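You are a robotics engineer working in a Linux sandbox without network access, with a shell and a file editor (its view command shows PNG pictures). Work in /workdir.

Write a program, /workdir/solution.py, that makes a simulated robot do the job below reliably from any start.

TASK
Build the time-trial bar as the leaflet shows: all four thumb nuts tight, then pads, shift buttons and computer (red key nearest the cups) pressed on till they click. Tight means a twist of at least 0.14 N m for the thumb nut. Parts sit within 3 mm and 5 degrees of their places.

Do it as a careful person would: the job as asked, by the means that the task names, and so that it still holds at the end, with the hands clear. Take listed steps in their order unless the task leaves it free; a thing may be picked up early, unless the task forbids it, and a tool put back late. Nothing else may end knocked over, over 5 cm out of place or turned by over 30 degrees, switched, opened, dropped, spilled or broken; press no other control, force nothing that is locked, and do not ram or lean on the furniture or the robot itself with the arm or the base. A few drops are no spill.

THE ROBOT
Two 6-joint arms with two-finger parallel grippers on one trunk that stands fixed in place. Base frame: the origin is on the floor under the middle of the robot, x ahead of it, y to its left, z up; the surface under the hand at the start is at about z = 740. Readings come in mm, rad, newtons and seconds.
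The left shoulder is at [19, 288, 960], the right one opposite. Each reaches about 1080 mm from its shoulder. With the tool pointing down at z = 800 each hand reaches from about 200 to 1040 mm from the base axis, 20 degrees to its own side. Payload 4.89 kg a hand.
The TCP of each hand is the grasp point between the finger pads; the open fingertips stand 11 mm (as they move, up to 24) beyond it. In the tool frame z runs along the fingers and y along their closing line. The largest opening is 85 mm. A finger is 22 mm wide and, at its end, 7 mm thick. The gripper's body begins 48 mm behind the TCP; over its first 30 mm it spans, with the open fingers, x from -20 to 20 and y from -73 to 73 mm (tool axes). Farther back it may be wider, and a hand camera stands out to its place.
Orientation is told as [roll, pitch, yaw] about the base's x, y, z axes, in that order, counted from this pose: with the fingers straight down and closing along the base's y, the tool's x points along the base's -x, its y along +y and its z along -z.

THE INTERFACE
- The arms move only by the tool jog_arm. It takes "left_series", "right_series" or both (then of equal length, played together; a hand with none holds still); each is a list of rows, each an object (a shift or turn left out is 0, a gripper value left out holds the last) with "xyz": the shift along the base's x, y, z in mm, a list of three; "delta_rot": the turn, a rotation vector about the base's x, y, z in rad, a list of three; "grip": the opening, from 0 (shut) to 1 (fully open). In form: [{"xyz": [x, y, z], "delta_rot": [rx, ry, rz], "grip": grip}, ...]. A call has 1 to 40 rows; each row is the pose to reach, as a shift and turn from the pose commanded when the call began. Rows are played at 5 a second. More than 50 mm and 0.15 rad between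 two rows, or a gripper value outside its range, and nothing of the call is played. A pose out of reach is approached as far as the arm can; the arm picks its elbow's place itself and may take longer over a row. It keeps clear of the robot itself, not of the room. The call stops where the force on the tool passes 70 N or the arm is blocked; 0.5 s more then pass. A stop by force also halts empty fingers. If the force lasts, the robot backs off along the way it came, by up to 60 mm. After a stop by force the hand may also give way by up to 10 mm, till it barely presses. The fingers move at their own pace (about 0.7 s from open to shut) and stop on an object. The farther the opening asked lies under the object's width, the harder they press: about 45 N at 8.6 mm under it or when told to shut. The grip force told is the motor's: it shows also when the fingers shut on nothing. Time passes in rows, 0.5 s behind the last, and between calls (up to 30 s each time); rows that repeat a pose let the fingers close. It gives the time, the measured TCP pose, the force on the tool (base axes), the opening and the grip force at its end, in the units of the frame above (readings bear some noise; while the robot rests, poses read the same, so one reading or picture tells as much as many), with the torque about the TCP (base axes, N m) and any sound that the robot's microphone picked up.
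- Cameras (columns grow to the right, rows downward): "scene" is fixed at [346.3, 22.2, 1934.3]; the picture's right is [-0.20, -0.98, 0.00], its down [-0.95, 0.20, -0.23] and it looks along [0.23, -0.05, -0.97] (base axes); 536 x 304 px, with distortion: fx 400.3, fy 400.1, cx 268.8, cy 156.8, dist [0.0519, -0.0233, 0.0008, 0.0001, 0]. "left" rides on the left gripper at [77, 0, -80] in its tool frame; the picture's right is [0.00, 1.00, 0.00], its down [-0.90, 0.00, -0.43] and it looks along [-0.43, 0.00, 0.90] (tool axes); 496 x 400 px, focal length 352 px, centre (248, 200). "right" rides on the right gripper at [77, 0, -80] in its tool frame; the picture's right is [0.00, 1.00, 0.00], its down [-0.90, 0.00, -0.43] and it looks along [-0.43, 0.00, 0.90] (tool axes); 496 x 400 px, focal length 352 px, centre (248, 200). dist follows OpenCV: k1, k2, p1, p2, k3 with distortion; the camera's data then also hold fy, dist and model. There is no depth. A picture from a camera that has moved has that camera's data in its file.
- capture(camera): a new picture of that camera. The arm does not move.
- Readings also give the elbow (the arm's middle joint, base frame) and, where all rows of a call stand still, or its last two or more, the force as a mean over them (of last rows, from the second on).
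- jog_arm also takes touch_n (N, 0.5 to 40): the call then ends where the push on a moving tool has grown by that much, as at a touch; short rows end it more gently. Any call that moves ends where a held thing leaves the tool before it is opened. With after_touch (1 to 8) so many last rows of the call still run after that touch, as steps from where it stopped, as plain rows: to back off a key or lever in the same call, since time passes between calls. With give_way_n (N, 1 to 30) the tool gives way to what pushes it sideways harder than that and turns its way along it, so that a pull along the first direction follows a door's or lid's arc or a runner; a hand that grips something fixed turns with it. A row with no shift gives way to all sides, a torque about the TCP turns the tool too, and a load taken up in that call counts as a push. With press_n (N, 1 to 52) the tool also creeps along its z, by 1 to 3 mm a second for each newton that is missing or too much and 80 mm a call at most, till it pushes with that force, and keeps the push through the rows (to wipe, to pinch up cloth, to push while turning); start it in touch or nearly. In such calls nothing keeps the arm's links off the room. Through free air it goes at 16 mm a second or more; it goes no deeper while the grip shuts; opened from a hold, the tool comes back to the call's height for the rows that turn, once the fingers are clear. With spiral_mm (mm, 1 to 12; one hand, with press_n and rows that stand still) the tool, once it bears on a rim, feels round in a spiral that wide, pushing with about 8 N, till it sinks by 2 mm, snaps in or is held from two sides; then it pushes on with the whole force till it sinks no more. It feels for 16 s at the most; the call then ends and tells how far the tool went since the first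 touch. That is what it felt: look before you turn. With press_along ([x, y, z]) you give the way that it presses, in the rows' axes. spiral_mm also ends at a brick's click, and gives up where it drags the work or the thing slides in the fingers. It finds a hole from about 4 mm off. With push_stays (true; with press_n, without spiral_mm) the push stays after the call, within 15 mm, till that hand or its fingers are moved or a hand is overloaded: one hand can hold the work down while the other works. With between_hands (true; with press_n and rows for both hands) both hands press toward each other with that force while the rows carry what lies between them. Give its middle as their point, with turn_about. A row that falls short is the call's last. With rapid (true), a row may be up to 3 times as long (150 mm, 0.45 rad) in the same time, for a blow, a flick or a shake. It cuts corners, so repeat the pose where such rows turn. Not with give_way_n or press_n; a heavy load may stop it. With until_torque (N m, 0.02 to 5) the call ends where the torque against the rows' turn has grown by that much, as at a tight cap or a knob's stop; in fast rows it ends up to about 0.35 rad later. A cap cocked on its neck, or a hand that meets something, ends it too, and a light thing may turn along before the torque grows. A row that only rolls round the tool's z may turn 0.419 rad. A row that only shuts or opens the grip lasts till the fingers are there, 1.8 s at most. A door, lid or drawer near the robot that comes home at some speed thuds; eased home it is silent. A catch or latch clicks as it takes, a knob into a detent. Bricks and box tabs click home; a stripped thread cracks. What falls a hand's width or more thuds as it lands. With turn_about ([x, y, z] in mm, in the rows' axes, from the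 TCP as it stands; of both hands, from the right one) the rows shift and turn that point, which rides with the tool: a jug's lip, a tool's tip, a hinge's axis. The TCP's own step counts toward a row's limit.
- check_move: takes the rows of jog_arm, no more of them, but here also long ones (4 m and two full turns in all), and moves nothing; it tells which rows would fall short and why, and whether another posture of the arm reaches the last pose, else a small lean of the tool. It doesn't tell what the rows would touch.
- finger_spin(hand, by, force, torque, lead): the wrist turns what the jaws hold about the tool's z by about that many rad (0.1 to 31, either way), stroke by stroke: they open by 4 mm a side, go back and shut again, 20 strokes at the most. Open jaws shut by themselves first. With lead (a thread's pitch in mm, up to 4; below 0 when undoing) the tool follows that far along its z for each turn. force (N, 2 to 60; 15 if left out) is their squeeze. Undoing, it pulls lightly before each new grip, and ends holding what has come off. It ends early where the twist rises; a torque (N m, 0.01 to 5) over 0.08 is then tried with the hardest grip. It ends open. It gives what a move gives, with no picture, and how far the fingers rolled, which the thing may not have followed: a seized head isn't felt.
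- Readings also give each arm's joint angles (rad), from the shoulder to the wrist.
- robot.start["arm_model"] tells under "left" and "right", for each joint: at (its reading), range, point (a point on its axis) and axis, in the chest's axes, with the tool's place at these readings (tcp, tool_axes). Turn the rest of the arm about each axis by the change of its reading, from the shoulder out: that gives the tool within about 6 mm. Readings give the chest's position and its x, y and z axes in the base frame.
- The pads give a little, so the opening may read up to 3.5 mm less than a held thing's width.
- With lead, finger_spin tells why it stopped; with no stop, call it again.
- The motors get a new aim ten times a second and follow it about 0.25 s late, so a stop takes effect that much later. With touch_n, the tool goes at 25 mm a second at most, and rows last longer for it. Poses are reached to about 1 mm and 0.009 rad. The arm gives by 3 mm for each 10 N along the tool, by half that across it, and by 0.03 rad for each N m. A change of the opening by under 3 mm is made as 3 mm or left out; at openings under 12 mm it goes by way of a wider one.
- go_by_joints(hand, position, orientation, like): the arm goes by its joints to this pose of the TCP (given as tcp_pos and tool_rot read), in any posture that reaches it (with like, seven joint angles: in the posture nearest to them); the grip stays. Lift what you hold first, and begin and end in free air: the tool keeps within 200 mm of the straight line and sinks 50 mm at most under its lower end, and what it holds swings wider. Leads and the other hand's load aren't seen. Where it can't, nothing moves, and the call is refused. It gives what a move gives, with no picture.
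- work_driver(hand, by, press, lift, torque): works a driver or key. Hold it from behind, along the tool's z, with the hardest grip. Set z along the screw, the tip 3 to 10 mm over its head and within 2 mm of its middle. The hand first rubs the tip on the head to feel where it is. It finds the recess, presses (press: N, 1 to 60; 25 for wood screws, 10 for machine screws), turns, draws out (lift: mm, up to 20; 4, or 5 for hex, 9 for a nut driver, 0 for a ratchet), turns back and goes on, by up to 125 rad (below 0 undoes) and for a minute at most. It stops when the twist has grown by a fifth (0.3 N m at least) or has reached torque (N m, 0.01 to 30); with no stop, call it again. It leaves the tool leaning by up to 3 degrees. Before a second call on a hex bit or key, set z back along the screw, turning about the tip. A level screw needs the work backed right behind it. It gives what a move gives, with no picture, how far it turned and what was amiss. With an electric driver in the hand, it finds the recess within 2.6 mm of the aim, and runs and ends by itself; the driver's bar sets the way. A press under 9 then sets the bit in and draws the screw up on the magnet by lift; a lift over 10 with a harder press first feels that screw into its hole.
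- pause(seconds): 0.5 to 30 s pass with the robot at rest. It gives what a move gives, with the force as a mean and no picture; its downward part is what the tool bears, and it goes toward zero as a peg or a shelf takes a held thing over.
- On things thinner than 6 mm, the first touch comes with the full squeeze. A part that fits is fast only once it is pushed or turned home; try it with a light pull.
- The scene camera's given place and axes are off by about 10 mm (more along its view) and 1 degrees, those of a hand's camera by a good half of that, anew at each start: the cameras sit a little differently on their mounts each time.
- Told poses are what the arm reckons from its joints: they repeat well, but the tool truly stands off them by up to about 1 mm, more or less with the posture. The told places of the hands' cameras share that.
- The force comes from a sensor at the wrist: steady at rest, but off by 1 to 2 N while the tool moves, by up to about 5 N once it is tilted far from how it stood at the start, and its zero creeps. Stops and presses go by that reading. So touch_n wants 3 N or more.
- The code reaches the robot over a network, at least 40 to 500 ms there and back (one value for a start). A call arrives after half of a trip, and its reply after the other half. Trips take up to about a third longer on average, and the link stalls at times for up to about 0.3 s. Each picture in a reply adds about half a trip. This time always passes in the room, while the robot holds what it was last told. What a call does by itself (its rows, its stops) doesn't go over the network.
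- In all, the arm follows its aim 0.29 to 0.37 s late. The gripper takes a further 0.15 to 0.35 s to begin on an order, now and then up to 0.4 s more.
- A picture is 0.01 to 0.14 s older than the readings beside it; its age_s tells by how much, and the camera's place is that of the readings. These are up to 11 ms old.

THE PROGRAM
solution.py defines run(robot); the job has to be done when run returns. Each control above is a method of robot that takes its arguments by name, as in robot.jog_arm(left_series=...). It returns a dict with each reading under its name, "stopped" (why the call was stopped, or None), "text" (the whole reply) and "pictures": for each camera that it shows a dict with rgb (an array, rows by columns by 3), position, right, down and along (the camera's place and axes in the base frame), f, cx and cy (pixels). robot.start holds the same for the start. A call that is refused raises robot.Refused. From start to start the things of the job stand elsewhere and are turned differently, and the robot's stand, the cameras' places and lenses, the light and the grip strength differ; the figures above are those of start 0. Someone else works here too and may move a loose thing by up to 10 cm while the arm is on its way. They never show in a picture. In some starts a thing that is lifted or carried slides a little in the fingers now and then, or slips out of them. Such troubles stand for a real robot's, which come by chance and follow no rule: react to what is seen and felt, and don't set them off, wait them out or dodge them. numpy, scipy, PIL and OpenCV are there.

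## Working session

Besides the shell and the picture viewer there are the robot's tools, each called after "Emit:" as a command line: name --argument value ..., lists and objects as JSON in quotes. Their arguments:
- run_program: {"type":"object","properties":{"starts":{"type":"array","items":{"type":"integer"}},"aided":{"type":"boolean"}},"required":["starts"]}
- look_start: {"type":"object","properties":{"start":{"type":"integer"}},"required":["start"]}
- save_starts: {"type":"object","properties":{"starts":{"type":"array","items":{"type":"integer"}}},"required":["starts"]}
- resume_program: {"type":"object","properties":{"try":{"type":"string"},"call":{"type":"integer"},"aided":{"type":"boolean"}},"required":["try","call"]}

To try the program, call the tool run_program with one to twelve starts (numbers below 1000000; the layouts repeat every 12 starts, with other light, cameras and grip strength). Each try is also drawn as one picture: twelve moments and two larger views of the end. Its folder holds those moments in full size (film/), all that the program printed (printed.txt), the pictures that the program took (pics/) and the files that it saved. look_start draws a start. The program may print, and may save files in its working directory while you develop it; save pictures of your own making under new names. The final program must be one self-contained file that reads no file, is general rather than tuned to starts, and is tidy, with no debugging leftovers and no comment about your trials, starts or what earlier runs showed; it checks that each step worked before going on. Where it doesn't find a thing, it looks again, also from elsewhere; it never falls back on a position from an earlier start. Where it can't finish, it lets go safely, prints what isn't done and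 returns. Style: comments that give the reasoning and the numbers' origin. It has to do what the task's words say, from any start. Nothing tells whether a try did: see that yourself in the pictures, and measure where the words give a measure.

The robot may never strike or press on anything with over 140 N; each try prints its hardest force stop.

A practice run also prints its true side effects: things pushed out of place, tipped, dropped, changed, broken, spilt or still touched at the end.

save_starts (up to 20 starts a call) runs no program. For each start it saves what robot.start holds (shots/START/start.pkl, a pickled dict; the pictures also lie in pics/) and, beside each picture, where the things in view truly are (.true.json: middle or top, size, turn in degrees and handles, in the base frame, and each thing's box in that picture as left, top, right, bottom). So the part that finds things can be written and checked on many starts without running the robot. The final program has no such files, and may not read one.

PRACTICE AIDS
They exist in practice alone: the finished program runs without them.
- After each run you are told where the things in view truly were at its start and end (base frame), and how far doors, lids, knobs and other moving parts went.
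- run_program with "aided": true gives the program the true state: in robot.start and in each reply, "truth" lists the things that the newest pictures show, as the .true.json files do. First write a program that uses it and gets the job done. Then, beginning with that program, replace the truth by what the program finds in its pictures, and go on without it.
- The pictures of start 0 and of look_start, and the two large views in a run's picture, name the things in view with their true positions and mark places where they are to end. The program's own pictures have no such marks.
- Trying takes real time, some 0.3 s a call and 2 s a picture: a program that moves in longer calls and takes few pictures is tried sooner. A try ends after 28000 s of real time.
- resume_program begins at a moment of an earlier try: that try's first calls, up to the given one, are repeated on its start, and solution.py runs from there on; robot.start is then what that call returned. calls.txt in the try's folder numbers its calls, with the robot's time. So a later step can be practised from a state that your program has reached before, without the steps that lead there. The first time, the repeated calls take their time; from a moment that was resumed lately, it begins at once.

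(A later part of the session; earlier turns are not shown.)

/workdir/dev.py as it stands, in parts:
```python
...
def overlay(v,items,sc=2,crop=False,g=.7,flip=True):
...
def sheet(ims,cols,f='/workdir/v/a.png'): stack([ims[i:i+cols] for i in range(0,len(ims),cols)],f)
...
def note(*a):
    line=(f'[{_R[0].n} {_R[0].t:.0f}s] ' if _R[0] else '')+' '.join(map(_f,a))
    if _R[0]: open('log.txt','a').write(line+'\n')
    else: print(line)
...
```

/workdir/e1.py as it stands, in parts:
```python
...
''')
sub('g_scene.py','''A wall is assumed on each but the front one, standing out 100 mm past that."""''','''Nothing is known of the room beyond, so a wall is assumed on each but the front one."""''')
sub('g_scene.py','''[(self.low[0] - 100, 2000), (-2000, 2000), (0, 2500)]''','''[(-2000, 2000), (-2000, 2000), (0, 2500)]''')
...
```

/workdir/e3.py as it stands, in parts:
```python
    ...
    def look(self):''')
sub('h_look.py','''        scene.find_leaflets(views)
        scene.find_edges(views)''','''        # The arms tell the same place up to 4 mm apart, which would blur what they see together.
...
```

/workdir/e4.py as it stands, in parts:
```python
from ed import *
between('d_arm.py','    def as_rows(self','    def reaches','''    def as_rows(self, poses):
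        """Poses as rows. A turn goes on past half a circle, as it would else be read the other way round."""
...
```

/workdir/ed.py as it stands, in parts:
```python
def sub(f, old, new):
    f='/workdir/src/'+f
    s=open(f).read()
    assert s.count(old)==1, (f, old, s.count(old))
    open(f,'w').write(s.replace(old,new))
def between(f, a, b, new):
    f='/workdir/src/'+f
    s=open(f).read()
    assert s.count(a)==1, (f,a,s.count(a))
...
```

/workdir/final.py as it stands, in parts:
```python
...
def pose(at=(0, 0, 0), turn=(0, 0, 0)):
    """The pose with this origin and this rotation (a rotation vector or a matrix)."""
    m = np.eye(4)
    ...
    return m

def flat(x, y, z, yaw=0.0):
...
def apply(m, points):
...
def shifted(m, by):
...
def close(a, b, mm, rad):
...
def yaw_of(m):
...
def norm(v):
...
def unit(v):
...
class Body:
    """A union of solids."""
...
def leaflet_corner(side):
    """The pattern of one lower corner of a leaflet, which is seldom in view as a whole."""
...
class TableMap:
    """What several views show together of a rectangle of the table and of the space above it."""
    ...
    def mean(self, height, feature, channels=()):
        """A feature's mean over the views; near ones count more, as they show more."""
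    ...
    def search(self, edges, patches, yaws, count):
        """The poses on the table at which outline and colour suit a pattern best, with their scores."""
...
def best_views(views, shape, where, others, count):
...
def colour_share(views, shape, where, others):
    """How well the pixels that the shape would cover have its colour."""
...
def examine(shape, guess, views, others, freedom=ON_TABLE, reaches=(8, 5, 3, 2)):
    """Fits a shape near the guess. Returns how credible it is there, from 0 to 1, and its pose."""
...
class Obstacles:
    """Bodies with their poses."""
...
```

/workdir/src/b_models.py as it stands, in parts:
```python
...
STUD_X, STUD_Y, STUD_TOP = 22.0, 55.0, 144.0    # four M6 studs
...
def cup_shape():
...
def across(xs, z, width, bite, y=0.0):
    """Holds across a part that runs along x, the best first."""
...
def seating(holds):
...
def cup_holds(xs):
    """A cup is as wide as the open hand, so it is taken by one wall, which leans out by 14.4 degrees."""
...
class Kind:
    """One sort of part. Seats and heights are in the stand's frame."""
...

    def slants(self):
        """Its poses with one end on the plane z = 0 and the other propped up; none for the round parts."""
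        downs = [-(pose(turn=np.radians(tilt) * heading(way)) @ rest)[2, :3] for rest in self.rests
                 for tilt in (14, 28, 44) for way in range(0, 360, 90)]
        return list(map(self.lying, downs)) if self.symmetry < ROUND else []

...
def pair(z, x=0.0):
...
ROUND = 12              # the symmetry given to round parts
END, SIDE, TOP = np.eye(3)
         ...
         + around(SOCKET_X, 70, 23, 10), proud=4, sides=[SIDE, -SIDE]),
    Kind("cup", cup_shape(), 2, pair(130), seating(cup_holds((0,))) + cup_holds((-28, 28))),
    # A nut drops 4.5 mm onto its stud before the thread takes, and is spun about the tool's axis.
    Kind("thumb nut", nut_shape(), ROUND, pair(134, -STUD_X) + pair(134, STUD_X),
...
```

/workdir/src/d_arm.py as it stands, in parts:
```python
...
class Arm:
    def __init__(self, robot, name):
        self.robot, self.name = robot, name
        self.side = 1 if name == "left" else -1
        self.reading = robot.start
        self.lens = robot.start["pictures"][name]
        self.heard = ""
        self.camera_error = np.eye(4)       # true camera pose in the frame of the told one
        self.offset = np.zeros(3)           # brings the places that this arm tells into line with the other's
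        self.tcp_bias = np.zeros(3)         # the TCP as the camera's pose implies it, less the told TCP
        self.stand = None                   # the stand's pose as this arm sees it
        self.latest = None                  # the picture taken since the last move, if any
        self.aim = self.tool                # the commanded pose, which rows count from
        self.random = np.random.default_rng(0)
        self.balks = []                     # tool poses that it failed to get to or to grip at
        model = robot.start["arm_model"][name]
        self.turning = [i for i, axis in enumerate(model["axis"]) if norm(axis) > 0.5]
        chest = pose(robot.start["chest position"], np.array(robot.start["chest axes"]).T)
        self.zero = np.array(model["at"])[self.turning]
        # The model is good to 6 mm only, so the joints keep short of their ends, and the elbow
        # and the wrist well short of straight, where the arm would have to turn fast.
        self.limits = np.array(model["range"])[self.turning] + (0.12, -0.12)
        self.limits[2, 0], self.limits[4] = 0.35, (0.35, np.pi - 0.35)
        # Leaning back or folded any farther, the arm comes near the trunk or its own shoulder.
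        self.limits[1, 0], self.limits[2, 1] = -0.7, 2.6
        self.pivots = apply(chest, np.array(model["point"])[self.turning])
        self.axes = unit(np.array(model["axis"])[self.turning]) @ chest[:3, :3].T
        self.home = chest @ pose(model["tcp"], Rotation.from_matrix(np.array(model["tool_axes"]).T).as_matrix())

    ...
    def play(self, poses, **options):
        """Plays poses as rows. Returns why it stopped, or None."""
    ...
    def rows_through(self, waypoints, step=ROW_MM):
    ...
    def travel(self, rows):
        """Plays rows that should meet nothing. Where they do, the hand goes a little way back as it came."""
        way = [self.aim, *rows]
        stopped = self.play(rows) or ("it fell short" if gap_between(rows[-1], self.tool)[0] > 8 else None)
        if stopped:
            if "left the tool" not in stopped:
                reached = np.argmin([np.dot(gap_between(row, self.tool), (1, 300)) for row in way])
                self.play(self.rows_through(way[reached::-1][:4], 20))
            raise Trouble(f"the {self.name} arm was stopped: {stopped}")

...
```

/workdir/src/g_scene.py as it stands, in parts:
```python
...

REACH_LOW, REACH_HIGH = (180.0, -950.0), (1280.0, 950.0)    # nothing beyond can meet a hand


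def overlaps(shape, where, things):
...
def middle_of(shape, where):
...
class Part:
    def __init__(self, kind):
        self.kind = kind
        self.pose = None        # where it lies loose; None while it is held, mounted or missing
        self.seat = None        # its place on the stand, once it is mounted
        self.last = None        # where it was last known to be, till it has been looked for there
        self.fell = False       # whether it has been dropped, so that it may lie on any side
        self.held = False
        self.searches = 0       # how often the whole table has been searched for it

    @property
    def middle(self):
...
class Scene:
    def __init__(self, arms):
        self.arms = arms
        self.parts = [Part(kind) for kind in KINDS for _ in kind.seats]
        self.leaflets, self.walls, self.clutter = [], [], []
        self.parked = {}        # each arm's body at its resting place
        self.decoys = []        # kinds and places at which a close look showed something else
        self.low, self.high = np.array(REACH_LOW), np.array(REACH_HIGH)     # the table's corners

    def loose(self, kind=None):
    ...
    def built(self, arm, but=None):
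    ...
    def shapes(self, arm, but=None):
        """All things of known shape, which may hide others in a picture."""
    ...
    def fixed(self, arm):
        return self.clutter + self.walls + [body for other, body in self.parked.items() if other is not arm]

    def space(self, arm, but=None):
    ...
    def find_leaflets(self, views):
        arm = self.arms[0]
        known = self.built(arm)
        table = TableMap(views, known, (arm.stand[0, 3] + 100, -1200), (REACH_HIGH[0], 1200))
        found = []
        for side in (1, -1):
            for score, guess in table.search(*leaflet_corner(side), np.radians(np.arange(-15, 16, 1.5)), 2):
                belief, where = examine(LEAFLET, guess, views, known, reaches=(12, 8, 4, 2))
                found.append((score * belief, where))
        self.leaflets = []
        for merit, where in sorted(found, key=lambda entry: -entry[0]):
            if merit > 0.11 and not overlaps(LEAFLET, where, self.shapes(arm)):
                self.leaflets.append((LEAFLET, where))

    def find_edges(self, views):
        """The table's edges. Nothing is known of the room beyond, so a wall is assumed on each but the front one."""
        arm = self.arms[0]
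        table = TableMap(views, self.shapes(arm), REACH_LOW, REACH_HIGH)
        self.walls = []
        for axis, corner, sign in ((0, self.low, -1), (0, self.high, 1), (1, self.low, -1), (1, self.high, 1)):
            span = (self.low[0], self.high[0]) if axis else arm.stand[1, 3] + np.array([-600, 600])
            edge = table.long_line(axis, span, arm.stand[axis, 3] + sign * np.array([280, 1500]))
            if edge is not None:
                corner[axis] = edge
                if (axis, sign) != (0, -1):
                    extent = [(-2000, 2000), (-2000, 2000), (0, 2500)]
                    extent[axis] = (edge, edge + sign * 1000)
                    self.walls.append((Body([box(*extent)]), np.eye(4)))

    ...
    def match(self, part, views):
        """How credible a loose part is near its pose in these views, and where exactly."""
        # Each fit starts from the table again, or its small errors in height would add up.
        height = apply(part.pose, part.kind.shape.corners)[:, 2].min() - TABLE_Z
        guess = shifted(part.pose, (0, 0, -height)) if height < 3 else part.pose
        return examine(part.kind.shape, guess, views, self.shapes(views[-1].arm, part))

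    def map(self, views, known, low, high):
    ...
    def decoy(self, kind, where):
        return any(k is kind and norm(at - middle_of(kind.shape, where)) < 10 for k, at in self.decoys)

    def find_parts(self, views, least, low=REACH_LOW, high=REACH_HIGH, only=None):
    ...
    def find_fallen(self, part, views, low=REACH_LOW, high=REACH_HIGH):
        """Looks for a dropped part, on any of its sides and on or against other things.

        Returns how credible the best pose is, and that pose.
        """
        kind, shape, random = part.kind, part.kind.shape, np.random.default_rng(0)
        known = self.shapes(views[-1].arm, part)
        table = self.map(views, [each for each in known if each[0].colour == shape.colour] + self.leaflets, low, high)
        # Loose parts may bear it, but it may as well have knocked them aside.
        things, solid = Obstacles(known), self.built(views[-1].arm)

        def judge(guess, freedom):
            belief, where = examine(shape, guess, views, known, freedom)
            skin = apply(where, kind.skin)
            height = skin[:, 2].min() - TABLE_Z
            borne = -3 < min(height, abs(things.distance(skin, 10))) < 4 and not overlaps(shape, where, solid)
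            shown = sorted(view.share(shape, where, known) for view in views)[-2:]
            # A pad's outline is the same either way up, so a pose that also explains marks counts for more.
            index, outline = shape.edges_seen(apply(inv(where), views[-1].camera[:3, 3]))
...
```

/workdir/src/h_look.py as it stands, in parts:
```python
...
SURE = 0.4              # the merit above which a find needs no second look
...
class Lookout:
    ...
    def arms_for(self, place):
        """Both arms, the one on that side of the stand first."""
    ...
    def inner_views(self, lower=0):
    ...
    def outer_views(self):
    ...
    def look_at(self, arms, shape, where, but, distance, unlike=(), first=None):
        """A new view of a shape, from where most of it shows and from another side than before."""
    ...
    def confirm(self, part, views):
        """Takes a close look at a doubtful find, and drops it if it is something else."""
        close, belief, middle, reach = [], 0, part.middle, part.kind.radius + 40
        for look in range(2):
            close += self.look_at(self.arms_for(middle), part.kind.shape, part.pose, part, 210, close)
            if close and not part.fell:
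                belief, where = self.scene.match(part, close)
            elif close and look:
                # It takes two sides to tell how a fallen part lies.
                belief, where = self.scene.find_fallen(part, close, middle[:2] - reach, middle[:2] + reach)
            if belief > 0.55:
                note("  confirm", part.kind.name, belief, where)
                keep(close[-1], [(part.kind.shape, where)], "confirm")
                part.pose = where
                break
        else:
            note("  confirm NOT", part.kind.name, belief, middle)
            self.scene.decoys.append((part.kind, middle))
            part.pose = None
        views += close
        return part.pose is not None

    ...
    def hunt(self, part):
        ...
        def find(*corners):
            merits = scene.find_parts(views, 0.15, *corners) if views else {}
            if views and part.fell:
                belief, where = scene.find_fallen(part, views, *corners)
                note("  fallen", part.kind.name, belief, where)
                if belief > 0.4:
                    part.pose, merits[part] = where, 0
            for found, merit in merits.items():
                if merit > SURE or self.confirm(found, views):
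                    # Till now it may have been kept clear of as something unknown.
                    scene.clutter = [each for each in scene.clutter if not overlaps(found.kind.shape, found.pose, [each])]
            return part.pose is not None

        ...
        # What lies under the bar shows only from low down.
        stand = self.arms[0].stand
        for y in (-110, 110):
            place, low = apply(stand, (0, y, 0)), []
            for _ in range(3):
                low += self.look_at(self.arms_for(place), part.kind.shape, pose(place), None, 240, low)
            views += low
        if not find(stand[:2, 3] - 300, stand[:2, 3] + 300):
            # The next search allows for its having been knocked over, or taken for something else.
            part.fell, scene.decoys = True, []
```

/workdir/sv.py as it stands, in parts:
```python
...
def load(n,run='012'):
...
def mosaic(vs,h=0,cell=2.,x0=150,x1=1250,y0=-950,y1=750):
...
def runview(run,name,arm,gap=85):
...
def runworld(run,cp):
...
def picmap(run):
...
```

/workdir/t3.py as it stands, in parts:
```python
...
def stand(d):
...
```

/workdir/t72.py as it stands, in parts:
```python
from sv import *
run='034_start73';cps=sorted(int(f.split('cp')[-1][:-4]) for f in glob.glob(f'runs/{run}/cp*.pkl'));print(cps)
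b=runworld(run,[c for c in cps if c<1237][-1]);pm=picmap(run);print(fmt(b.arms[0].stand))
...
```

```bash
cd /workdir && grep -h "room" runs/037_start*/log.txt | grep -v take | cut -c1-80; cat > t82.py <<'E'
from sv import *
ims=[]
for n in (102,103,105):
    run=f'037_start{n}';cp=min(int(f.split('cp')[-1][:-4]) for f in glob.glob(f'runs/{run}/cp*.pkl'));b=runworld(run,cp);sc=b.scene
    pm=picmap(run);vs=[runview(run,p,b.arms[p.endswith('right')]) for c,p in pm.items() if c<100]
    im=mosaic(vs,0,2.5,200,1200,-1150,100);px=lambda P:np.c_[(100-P[:,1])/2.5,(1200-P[:,0])/2.5].astype(np.int32)
    for body,T in sc.clutter+sc.leaflets:
        P=apply(T,body.corners);cv2.polylines(im,[cv2.convexHull(px(P))],True,(0,255,0),1);cv2.putText(im,str(int(P[:,2].max()-740)),tuple(map(int,px(P).mean(0)-(8,0))),0,.3,(0,0,255),1)
    for y in(-600,-750,-880): cv2.line(im,(int((100-y)/2.5),0),(int((100-y)/2.5),400),(255,0,0),1)
    ims.append(im)
    print(n,b.arms[0].stand[:2,3].round())
sheet(ims,3)
for n in range(12):
    f=sorted(glob.glob(f'runs/03*_start*/cp*.pkl'));f=[g for g in f if int(g.split('start')[1].split('/')[0])%12==n]
    if not f: continue
    g=min([x for x in f if x.split('/')[1]==f[-1].split('/')[1]],key=lambda x:int(x.split('cp')[-1][:-4]));s=pickle.load(open(g,'rb'));P=np.array([p[0][:2,3]-s['stand'][0][:2,3] for p in s['parts'] if p[0] is not None]);print(n,P.min(0).round(),P.max(0).round(),len(s['leaflets']),s['low'],s['high'])
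E
python3 t82.py
```

```text
[96 138s] room [-357.5 -965. ] [435. 595.] 1
[98 157s] room [-357.5 -915. ] [530.  597.5] 2
[96 121s] room [-360.  -862.5] [425. 600.] 2
[96 126s] room [ -362.5 -1017.5] [432.5 592.5] 2
[96 138s] room [-355.  -862.5] [437.5 602.5] 2
[96 123s] room [-355.  -967.5] [437.5 595. ] 2
[97 122s] room [-350. -865.] [437.5 600. ] 2
[98 148s] room [-355.  -912.5] [440. 600.] 3
102 [699. -86.]
103 [649.  64.]
105 [600.  15.]
0 [-217. -442.] [210. 521.] 2 [ 290. -950.] [1085.   567.5]
1 [-263. -563.] [218. 445.] 2 [ 292.5 -950. ] [1085.  565.]
2 [-210. -433.] [298. 422.] 1 [ 195. -950.] [985. 660.]
3 [-241. -477.] [286. 517.] 2 [ 242.5 -950. ] [1035.  515.]
4 [-237. -361.] [314. 406.] 1 [ 342.5 -950. ] [1135.  610.]
5 [-214. -383.] [333. 482.] 2 [ 392.5 -950. ] [1280.   562.5]
6 [-214. -421.] [260. 521.] 2 [ 342.5 -950. ] [1127.5  512.5]
7 [-197. -387.] [316. 493.] 2 [ 290. -950.] [1085.  660.]
8 [-205. -763.] [256. 548.] 2 [ 242.5 -950. ] [1035.  515.]
9 [-156. -485.] [236. 347.] 2 [ 242.5 -950. ] [1035.   612.5]
10 [-217. -420.] [242. 426.] 2 [ 195. -950.] [982.5 515. ]
11 [-147. -512.] [327. 512.] 3 [ 242.5 -950. ] [1037.5  562.5]
```

View /workdir/v/a.png

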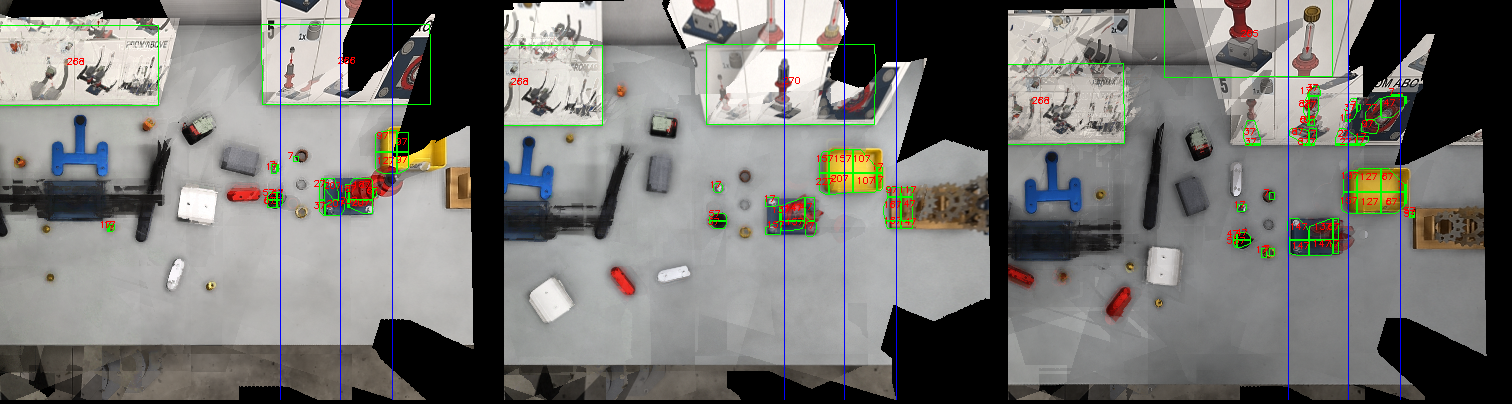

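```bash
cd /workdir && cat > t83.py <<'E'
from sv import *
R={}
for d in sorted(glob.glob('runs/0[23]*_start*')):
    f=glob.glob(d+'/cp*.pkl')
    if not f or d<'runs/024': continue
    g=min(f,key=lambda x:int(x.split('cp')[-1][:-4]));c=int(g.split('cp')[-1][:-4])
    if c>150: continue
    s=pickle.load(open(g,'rb'));S=s['stand'][0]
    far=[(KINDS[np.searchsorted(np.cumsum([len(k.seats) for k in KINDS]),i,'right')].name,(p[0]-S)[:2,3].round()) for i,p in enumerate(s['parts']) if p[0] is not None and abs((p[0]-S)[1,3])>600]
    R.setdefault(int(d.split('start')[1])%12,[]).append(f"{d[5:8]}/{d.split('start')[1]}:"+','.join(f"({(T-S)[0,3]:.0f} {(T-S)[1,3]:.0f} {deg(yaw_of(T)):.0f})" for T in sorted(s['leaflets'],key=lambda T:-T[1,3]) if abs((T-S)[1,3])>200)+(f' {far}' if far else ''))
for n in sorted(R): print(n,' '.join(R[n]))
E
python3 t83.py
```

```text
0 024/24:(240 -680 0) 034/72:(240 -681 0) 035/84:(238 -679 0)
1 024/25:(239 -679 0) 034/73:(238 -680 0) 035/85:(238 -679 -0)
2 024/38: 028/50:(241 -681 1) 036/98:
3 024/27:(237 -681 0) 028/51:(236 -680 0) 030/63:(238 -679 0)
4 024/40:(237 -681 0) 037/100:
5 024/29:(241 -681 1) 025/29:(241 -680 1) 030/65:(238 -680 0) 034/77:(240 -681 0) 035/89:(240 -679 -0) 037/101:(246 -682 2)
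6 024/30:(438 435 -0),(236 -679 -0) 025/30:(438 438 0),(235 -679 -0) 028/54:(239 -680 0) 030/66:(238 -679 0) 037/102:(240 -680 0)
7 024/31:(241 -682 1) 025/31:(236 -679 -0) 037/103:(240 -681 0)
8 024/32:(239 -679 -0) 034/80:(238 -679 0) 035/92:(239 -681 0) 037/104:(238 -679 0) [('thumb nut', array([ 158., -763.]))]
9 024/45: 028/57:(411 -520 -0),(243 -682 2) 037/105:(408 -517 1)
10 024/46:(238 -683 0) 037/106:(238 -680 -0)
11 025/35:(241 -679 -0) 030/71:(238 -679 0) 037/107:(488 -402 -4),(237 -680 0)
```

```bash
cd /workdir && cat > t84.py <<'E'
from sv import *
import sys
def survey_views(run):
    cp=min(int(f.split('cp')[-1][:-4]) for f in glob.glob(f'runs/{run}/cp*.pkl'));b=runworld(run,cp)
    return b,[runview(run,p,b.arms[p.endswith('right')]) for c,p in picmap(run).items() if c<=(cp or 96) and c<99]
if __name__=='__main__':
  ims=[]
  for run in ('036_start98','037_start100','037_start105','037_start107'):
    b,views=survey_views(run);arm=b.arms[0];known=b.scene.built(arm);S=arm.stand
    table = TableMap(views, known, (arm.stand[0, 3] + 100, -1200), (REACH_HIGH[0], 1200));print(run)
    for side in (1,-1):
        for score,guess in table.search(*leaflet_corner(side), np.radians(np.arange(-15, 16, 1.5)), 4):
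            belief, where = examine(LEAFLET, guess, views, known, reaches=(12, 8, 4, 2))
            print('  ',side,f'{score:.2f} {belief:.2f}',(guess-S)[:2,3].round(),(where-S)[:2,3].round(),round(deg(yaw_of(where))))
    T=shifted(S,(239,-680,0));bel,w=examine(LEAFLET,T,views,known,reaches=(12,8,4,2));bv=best_views(views,LEAFLET,T,known,4);print('  true',bel,colour_share(bv,LEAFLET,w,known))
    ims+=[cv2.resize(overlay(v,[(LEAFLET,w)],sc=1),None,fx=.7,fy=.7) for v in bv]
  sheet(ims,4)
E
python3 t84.py
```

```text
036_start98
   1 0.41 0.92 [220.  16.] [226.  15.] 2
   1 0.40 0.62 [238.  16.] [239.  14.] 5
   1 0.36 0.61 [ 240. -679.] [ 241. -680.] 1
   1 0.21 0.72 [ 370. -909.] [ 371. -909.] -9
   -1 0.36 0.86 [228.  16.] [228.  15.] 2
   -1 0.25 0.20 [145. 121.] [143. 122.] -3
   -1 0.25 0.39 [ 438. -279.] [ 438. -274.] 5
   -1 0.24 0.63 [ 438. -499.] [ 437. -498.] 0
  true 0.7985589817159909 0.6155217445890109
037_start100
   1 0.58 0.83 [230.  11.] [242.   6.] 1
   1 0.52 0.36 [262.   6.] [257.   4.] 6
   1 0.51 0.95 [ 238. -676.] [ 238. -681.] 0
   1 0.27 0.29 [ 455. -634.] [ 453. -636.] 0
   -1 0.49 0.95 [242.   4.] [242.   6.] 1
   -1 0.21 0.18 [135.   9.] [132.  10.] -10
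   -1 0.21 0.14 [105.   6.] [100.   1.] 3
   -1 0.19 0.23 [170. -89.] [185. -85.] -18
  true 0.9580513840886126 0.6770047917115417
037_start105
   1 0.53 0.97 [238.   7.] [240.   4.] 0
   1 0.48 0.58 [260.   5.] [260.   2.] 6
   1 0.43 0.83 [ 242. -680.] [ 242. -681.] 1
   1 0.21 0.66 [ 410. -833.] [ 410. -848.] 0
   -1 0.48 0.81 [245.   2.] [243.   6.] -1
   -1 0.40 0.35 [ 398. -520.] [ 408. -517.] 1
   -1 0.24 0.24 [225. 515.] [243. 515.] -20
   -1 0.23 0.28 [ 458. -528.] [ 450. -529.] 1
  true 0.8689265871394285 0.6607699723658609
037_start107
   1 0.57 0.87 [ 240. -679.] [ 237. -680.] 0
   1 0.46 0.95 [225.  33.] [229.  31.] 1
   1 0.40 0.56 [248.  31.] [248.  28.] 6
   1 0.29 0.30 [ 375. -667.] [ 372. -671.] 6
   -1 0.47 0.78 [235.  31.] [232.  32.] 0
   -1 0.29 0.41 [ 510. -404.] [ 488. -402.] -4
   -1 0.25 0.30 [438.  -2.] [428.   3.] 3
   -1 0.25 0.27 [ 482. -402.] [ 474. -405.] 3
  true 0.8673041940361403 0.6276713944143719
```

View /workdir/v/a.png

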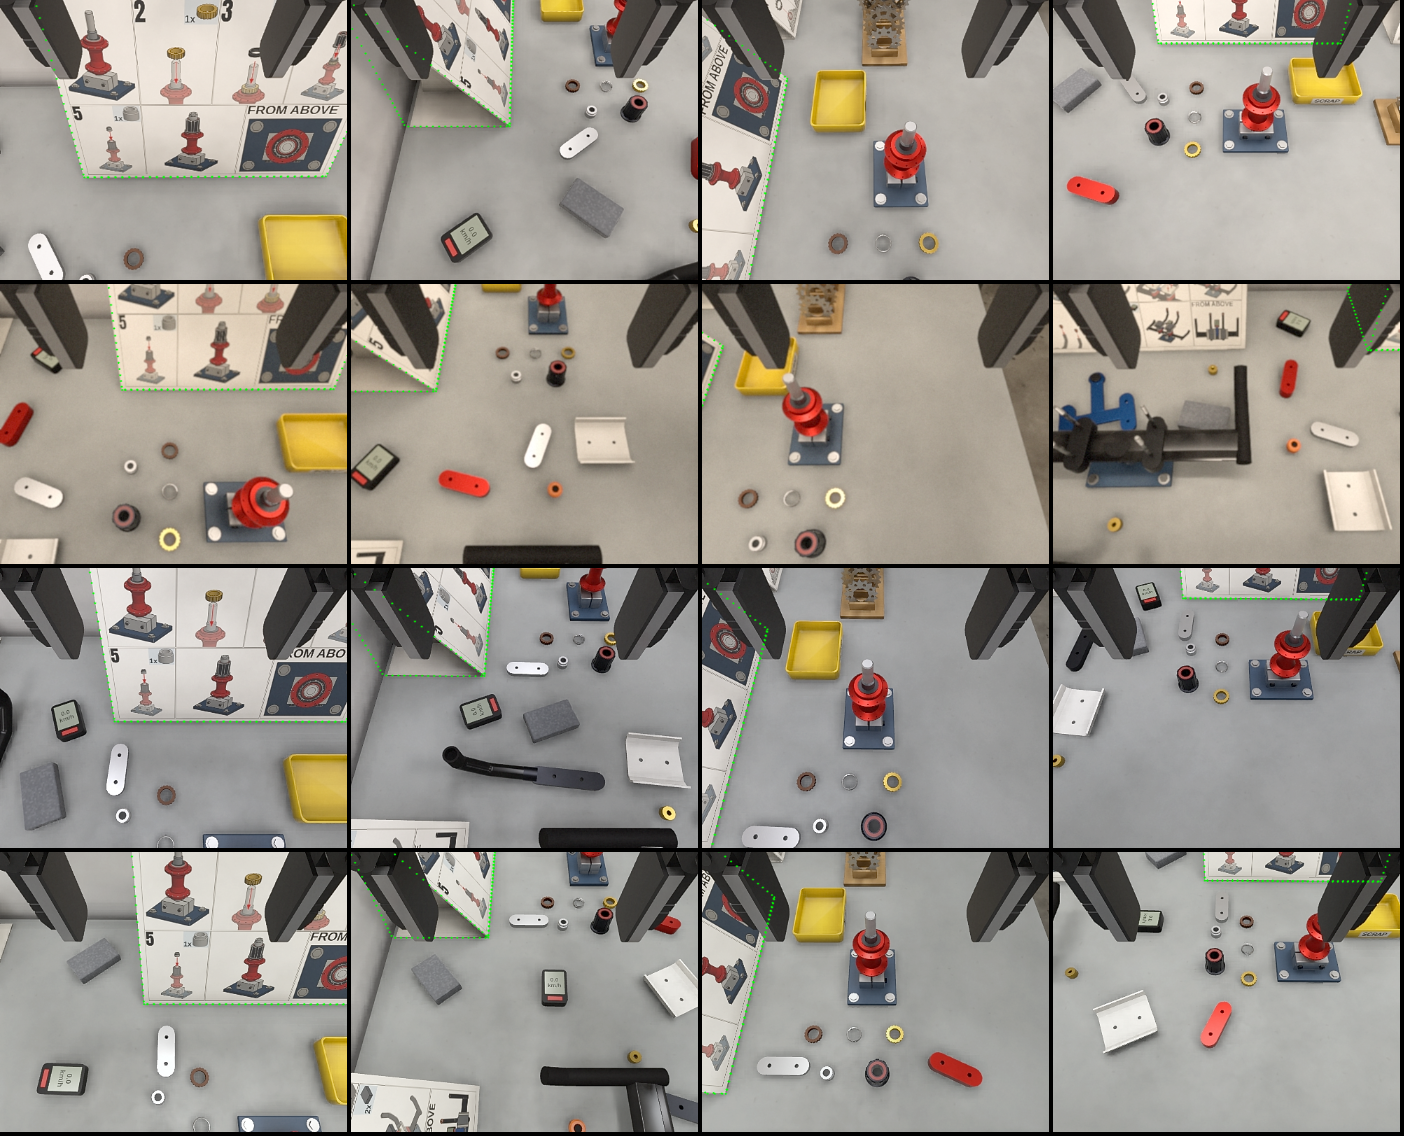

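```bash
cd /workdir && python3 - <<'E'
from ed import *
# ---- models
sub('b_models.py','''    Kind("cup", cup_shape(), 2, pair(130), seating(cup_holds((0,))) + cup_holds((-28, 28))),
''','''    # Upside down, a cup's walls slope inwards, so that the wide open hand just goes over both.
    Kind("cup", cup_shape(), 2, pair(130),
         seating(cup_holds((0,))) + cup_holds((-28, 28)) + across((0,), 12.5, 81, 0), sides=[END, TOP]),
''')
sub('b_models.py','''    def slants(self):''','''    def flank(self, way):
        """Of the sides between top and underside that it can stand on, the one that faces most this way; or None."""
        sides = [sign * side for side in self.sides for sign in (1, -1) if not side[2]]
        return unit(way * (1, 1, 0)) if self.symmetry == ROUND else max(sides, key=way.dot, default=None)

    def slants(self):''')
# ---- arm
sub('d_arm.py','''        self.balks = []                     # tool poses that it failed to get to or to grip at
''','''        self.balks = []                     # tool poses that it failed to get to or to grip at
        self.knocks = []                    # tool poses at which something unseen stopped a long move
''')
sub('d_arm.py','''"""Plays rows that should meet nothing. Where they do, the hand goes a little way back as it came."""''','''"""Plays rows that should meet nothing. Where they do, the hand goes back as it came."""''')
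sub('d_arm.py','''                self.play(self.rows_through(way[reached::-1][:4], 20))
''','''                self.play(self.rows_through(way[reached::-1], 20))
                if not close(way[reached], self.tool, 60, 0.6):
                    self.knocks.append(way[reached])
''')
# ---- scene
sub('g_scene.py','''REACH_LOW, REACH_HIGH = (180.0, -950.0), (1280.0, 950.0)    # nothing beyond can meet a hand
''','''REACH_LOW, REACH_HIGH = (180.0, -950.0), (1280.0, 950.0)    # what the hand cameras can survey
FRINGE = 70.0           # the outer strip of that, where they see too little of what stands on the table
WORKPLACE = 680.0       # mm to either side of the stand; what lies beyond belongs to other jobs
KNOCK = Body([box((-20, 20), (-20, 20), (-60, -40))])       # marks a place that the palm has to shun
''')
sub('g_scene.py','''        self.held = False
        self.searches''','''        self.held = False
        self.handled = False    # whether it has ever been picked up
        self.searches''')
sub('g_scene.py','''        return self.clutter + self.walls + [body for other, body in self.parked.items() if other is not arm]
''','''        others = [body for other, body in self.parked.items() if other is not arm]
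        return self.clutter + self.walls + others + [(KNOCK, tool) for tool in arm.knocks]
''')
sub('g_scene.py','np.radians(np.arange(-15, 16, 1.5)), 2):','np.radians(np.arange(-15, 16, 1.5)), 6):')
sub('g_scene.py','''            if edge is not None:
                corner[axis] = edge
''','''            if edge is None and axis:
                edge = corner[axis] - sign * FRINGE
            if edge is not None:
                corner[axis] = edge
''')
sub('g_scene.py','''        return examine(part.kind.shape, guess, views, self.shapes(views[-1].arm, part))
''','''        belief, where = examine(part.kind.shape, guess, views, self.shapes(views[-1].arm, part))
        # A round part's fit spins freely, and would take the planned grasp round with it.
        return belief, where @ flat(0, 0, 0, -yaw_of(inv(guess) @ where) * (part.kind.symmetry == ROUND))
''')
sub('g_scene.py','''        return any(k is kind and norm(at - middle_of(kind.shape, where)) < 10 for k, at in self.decoys)
''','''        middle = middle_of(kind.shape, where)
        return (abs(middle[1] - self.arms[0].stand[1, 3]) > WORKPLACE
                or any(k is kind and norm(at - middle) < 10 for k, at in self.decoys))
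''')
sub('g_scene.py','''        # Loose parts may bear it, but it may as well have knocked them aside.
        things, solid = Obstacles(known), self.built(views[-1].arm)
''','''        # It can't lie where something else does: what was there before it fell, unless it knocked that aside.
        things, solid = Obstacles(known), self.built(views[-1].arm) + self.leaflets + self.clutter * part.handled
        solid += [(p.kind.shape, p.pose) for p in self.loose() if p is not part and self.match(p, views)[0] > 0.7]
''')
# ---- looking
sub('h_look.py','''            if belief > 0.55:
                note("  confirm"''','''            # With every pose allowed, other things can be made to match by up to 0.7. Each vain search lowers the bar.
            if belief > (0.75 - 0.08 * part.searches if part.fell else 0.55):
                note("  confirm"''')
between('h_look.py','''                if merit > SURE or self.confirm(found, views):''','''            # The next search allows''','''                if (merit > SURE or self.confirm(found, views)) and not found.handled:
                    # Till now it may have been kept clear of as something unknown.
                    scene.clutter = [each for each in scene.clutter if not overlaps(found.kind.shape, found.pose, [each])]
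            return part.pose is not None

        def look_round(place, distance, count):
            seen = []
            for _ in range(count):
                seen += self.look_at(self.arms_for(place), part.kind.shape, pose(place), None, distance, seen)
            views.extend(seen)

        if part.last is not None:
            # Aimed at the height of the bar's top, the views take in both the bar and the table round it.
            look_round(part.last + (0, 0, STUD_TOP), 260, 4)
            if any(find(part.last[:2] - 300, part.last[:2] + 300) for _ in range(2)):
                return
        part.last = None
        views += self.inner_views() + self.outer_views()
        if find():
            return
        # What lies under the bar shows only from low down.
        stand = self.arms[0].stand
        for y in (-110, 110):
            look_round(apply(stand, (0, y, 0)), 240, 3)
        if not find(stand[:2, 3] - 300, stand[:2, 3] + 300):
''')
E
sed -n '/def hunt/,$p' src/h_look.py; cat ed.py
```

```text
    def hunt(self, part):
        """Looks for a missing part: round where it was last, then all over the table."""
        scene, views = self.scene, []

        def find(*corners):
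            merits = scene.find_parts(views, 0.15, *corners) if views else {}
            if views and part.fell:
                belief, where = scene.find_fallen(part, views, *corners)
                note("  fallen", part.kind.name, belief, where)
                if belief > 0.4:
                    part.pose, merits[part] = where, 0
            for found, merit in merits.items():
                if (merit > SURE or self.confirm(found, views)) and not found.handled:
                    # Till now it may have been kept clear of as something unknown.
                    scene.clutter = [each for each in scene.clutter if not overlaps(found.kind.shape, found.pose, [each])]
            return part.pose is not None

        def look_round(place, distance, count):
            seen = []
            for _ in range(count):
                seen += self.look_at(self.arms_for(place), part.kind.shape, pose(place), None, distance, seen)
            views.extend(seen)

        if part.last is not None:
            # Aimed at the height of the bar's top, the views take in both the bar and the table round it.
            look_round(part.last + (0, 0, STUD_TOP), 260, 4)
            if any(find(part.last[:2] - 300, part.last[:2] + 300) for _ in range(2)):
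                return
        part.last = None
        views += self.inner_views() + self.outer_views()
        if find():
            return
        # What lies under the bar shows only from low down.
        stand = self.arms[0].stand
        for y in (-110, 110):
            look_round(apply(stand, (0, y, 0)), 240, 3)
        if not find(stand[:2, 3] - 300, stand[:2, 3] + 300):
            # The next search allows for its having been knocked over, or taken for something else.
            part.fell, scene.decoys = True, []
def sub(f, old, new):
    f='/workdir/src/'+f
    s=open(f).read()
    assert s.count(old)==1, (f, old, s.count(old))
    open(f,'w').write(s.replace(old,new))
def between(f, a, b, new):
    f='/workdir/src/'+f
    s=open(f).read()
    assert s.count(a)==1, (f,a,s.count(a))
    i=s.index(a); j=s.index(b,i+1) if b else len(s)
    open(f,'w').write(s[:i]+new+s[j:])
```

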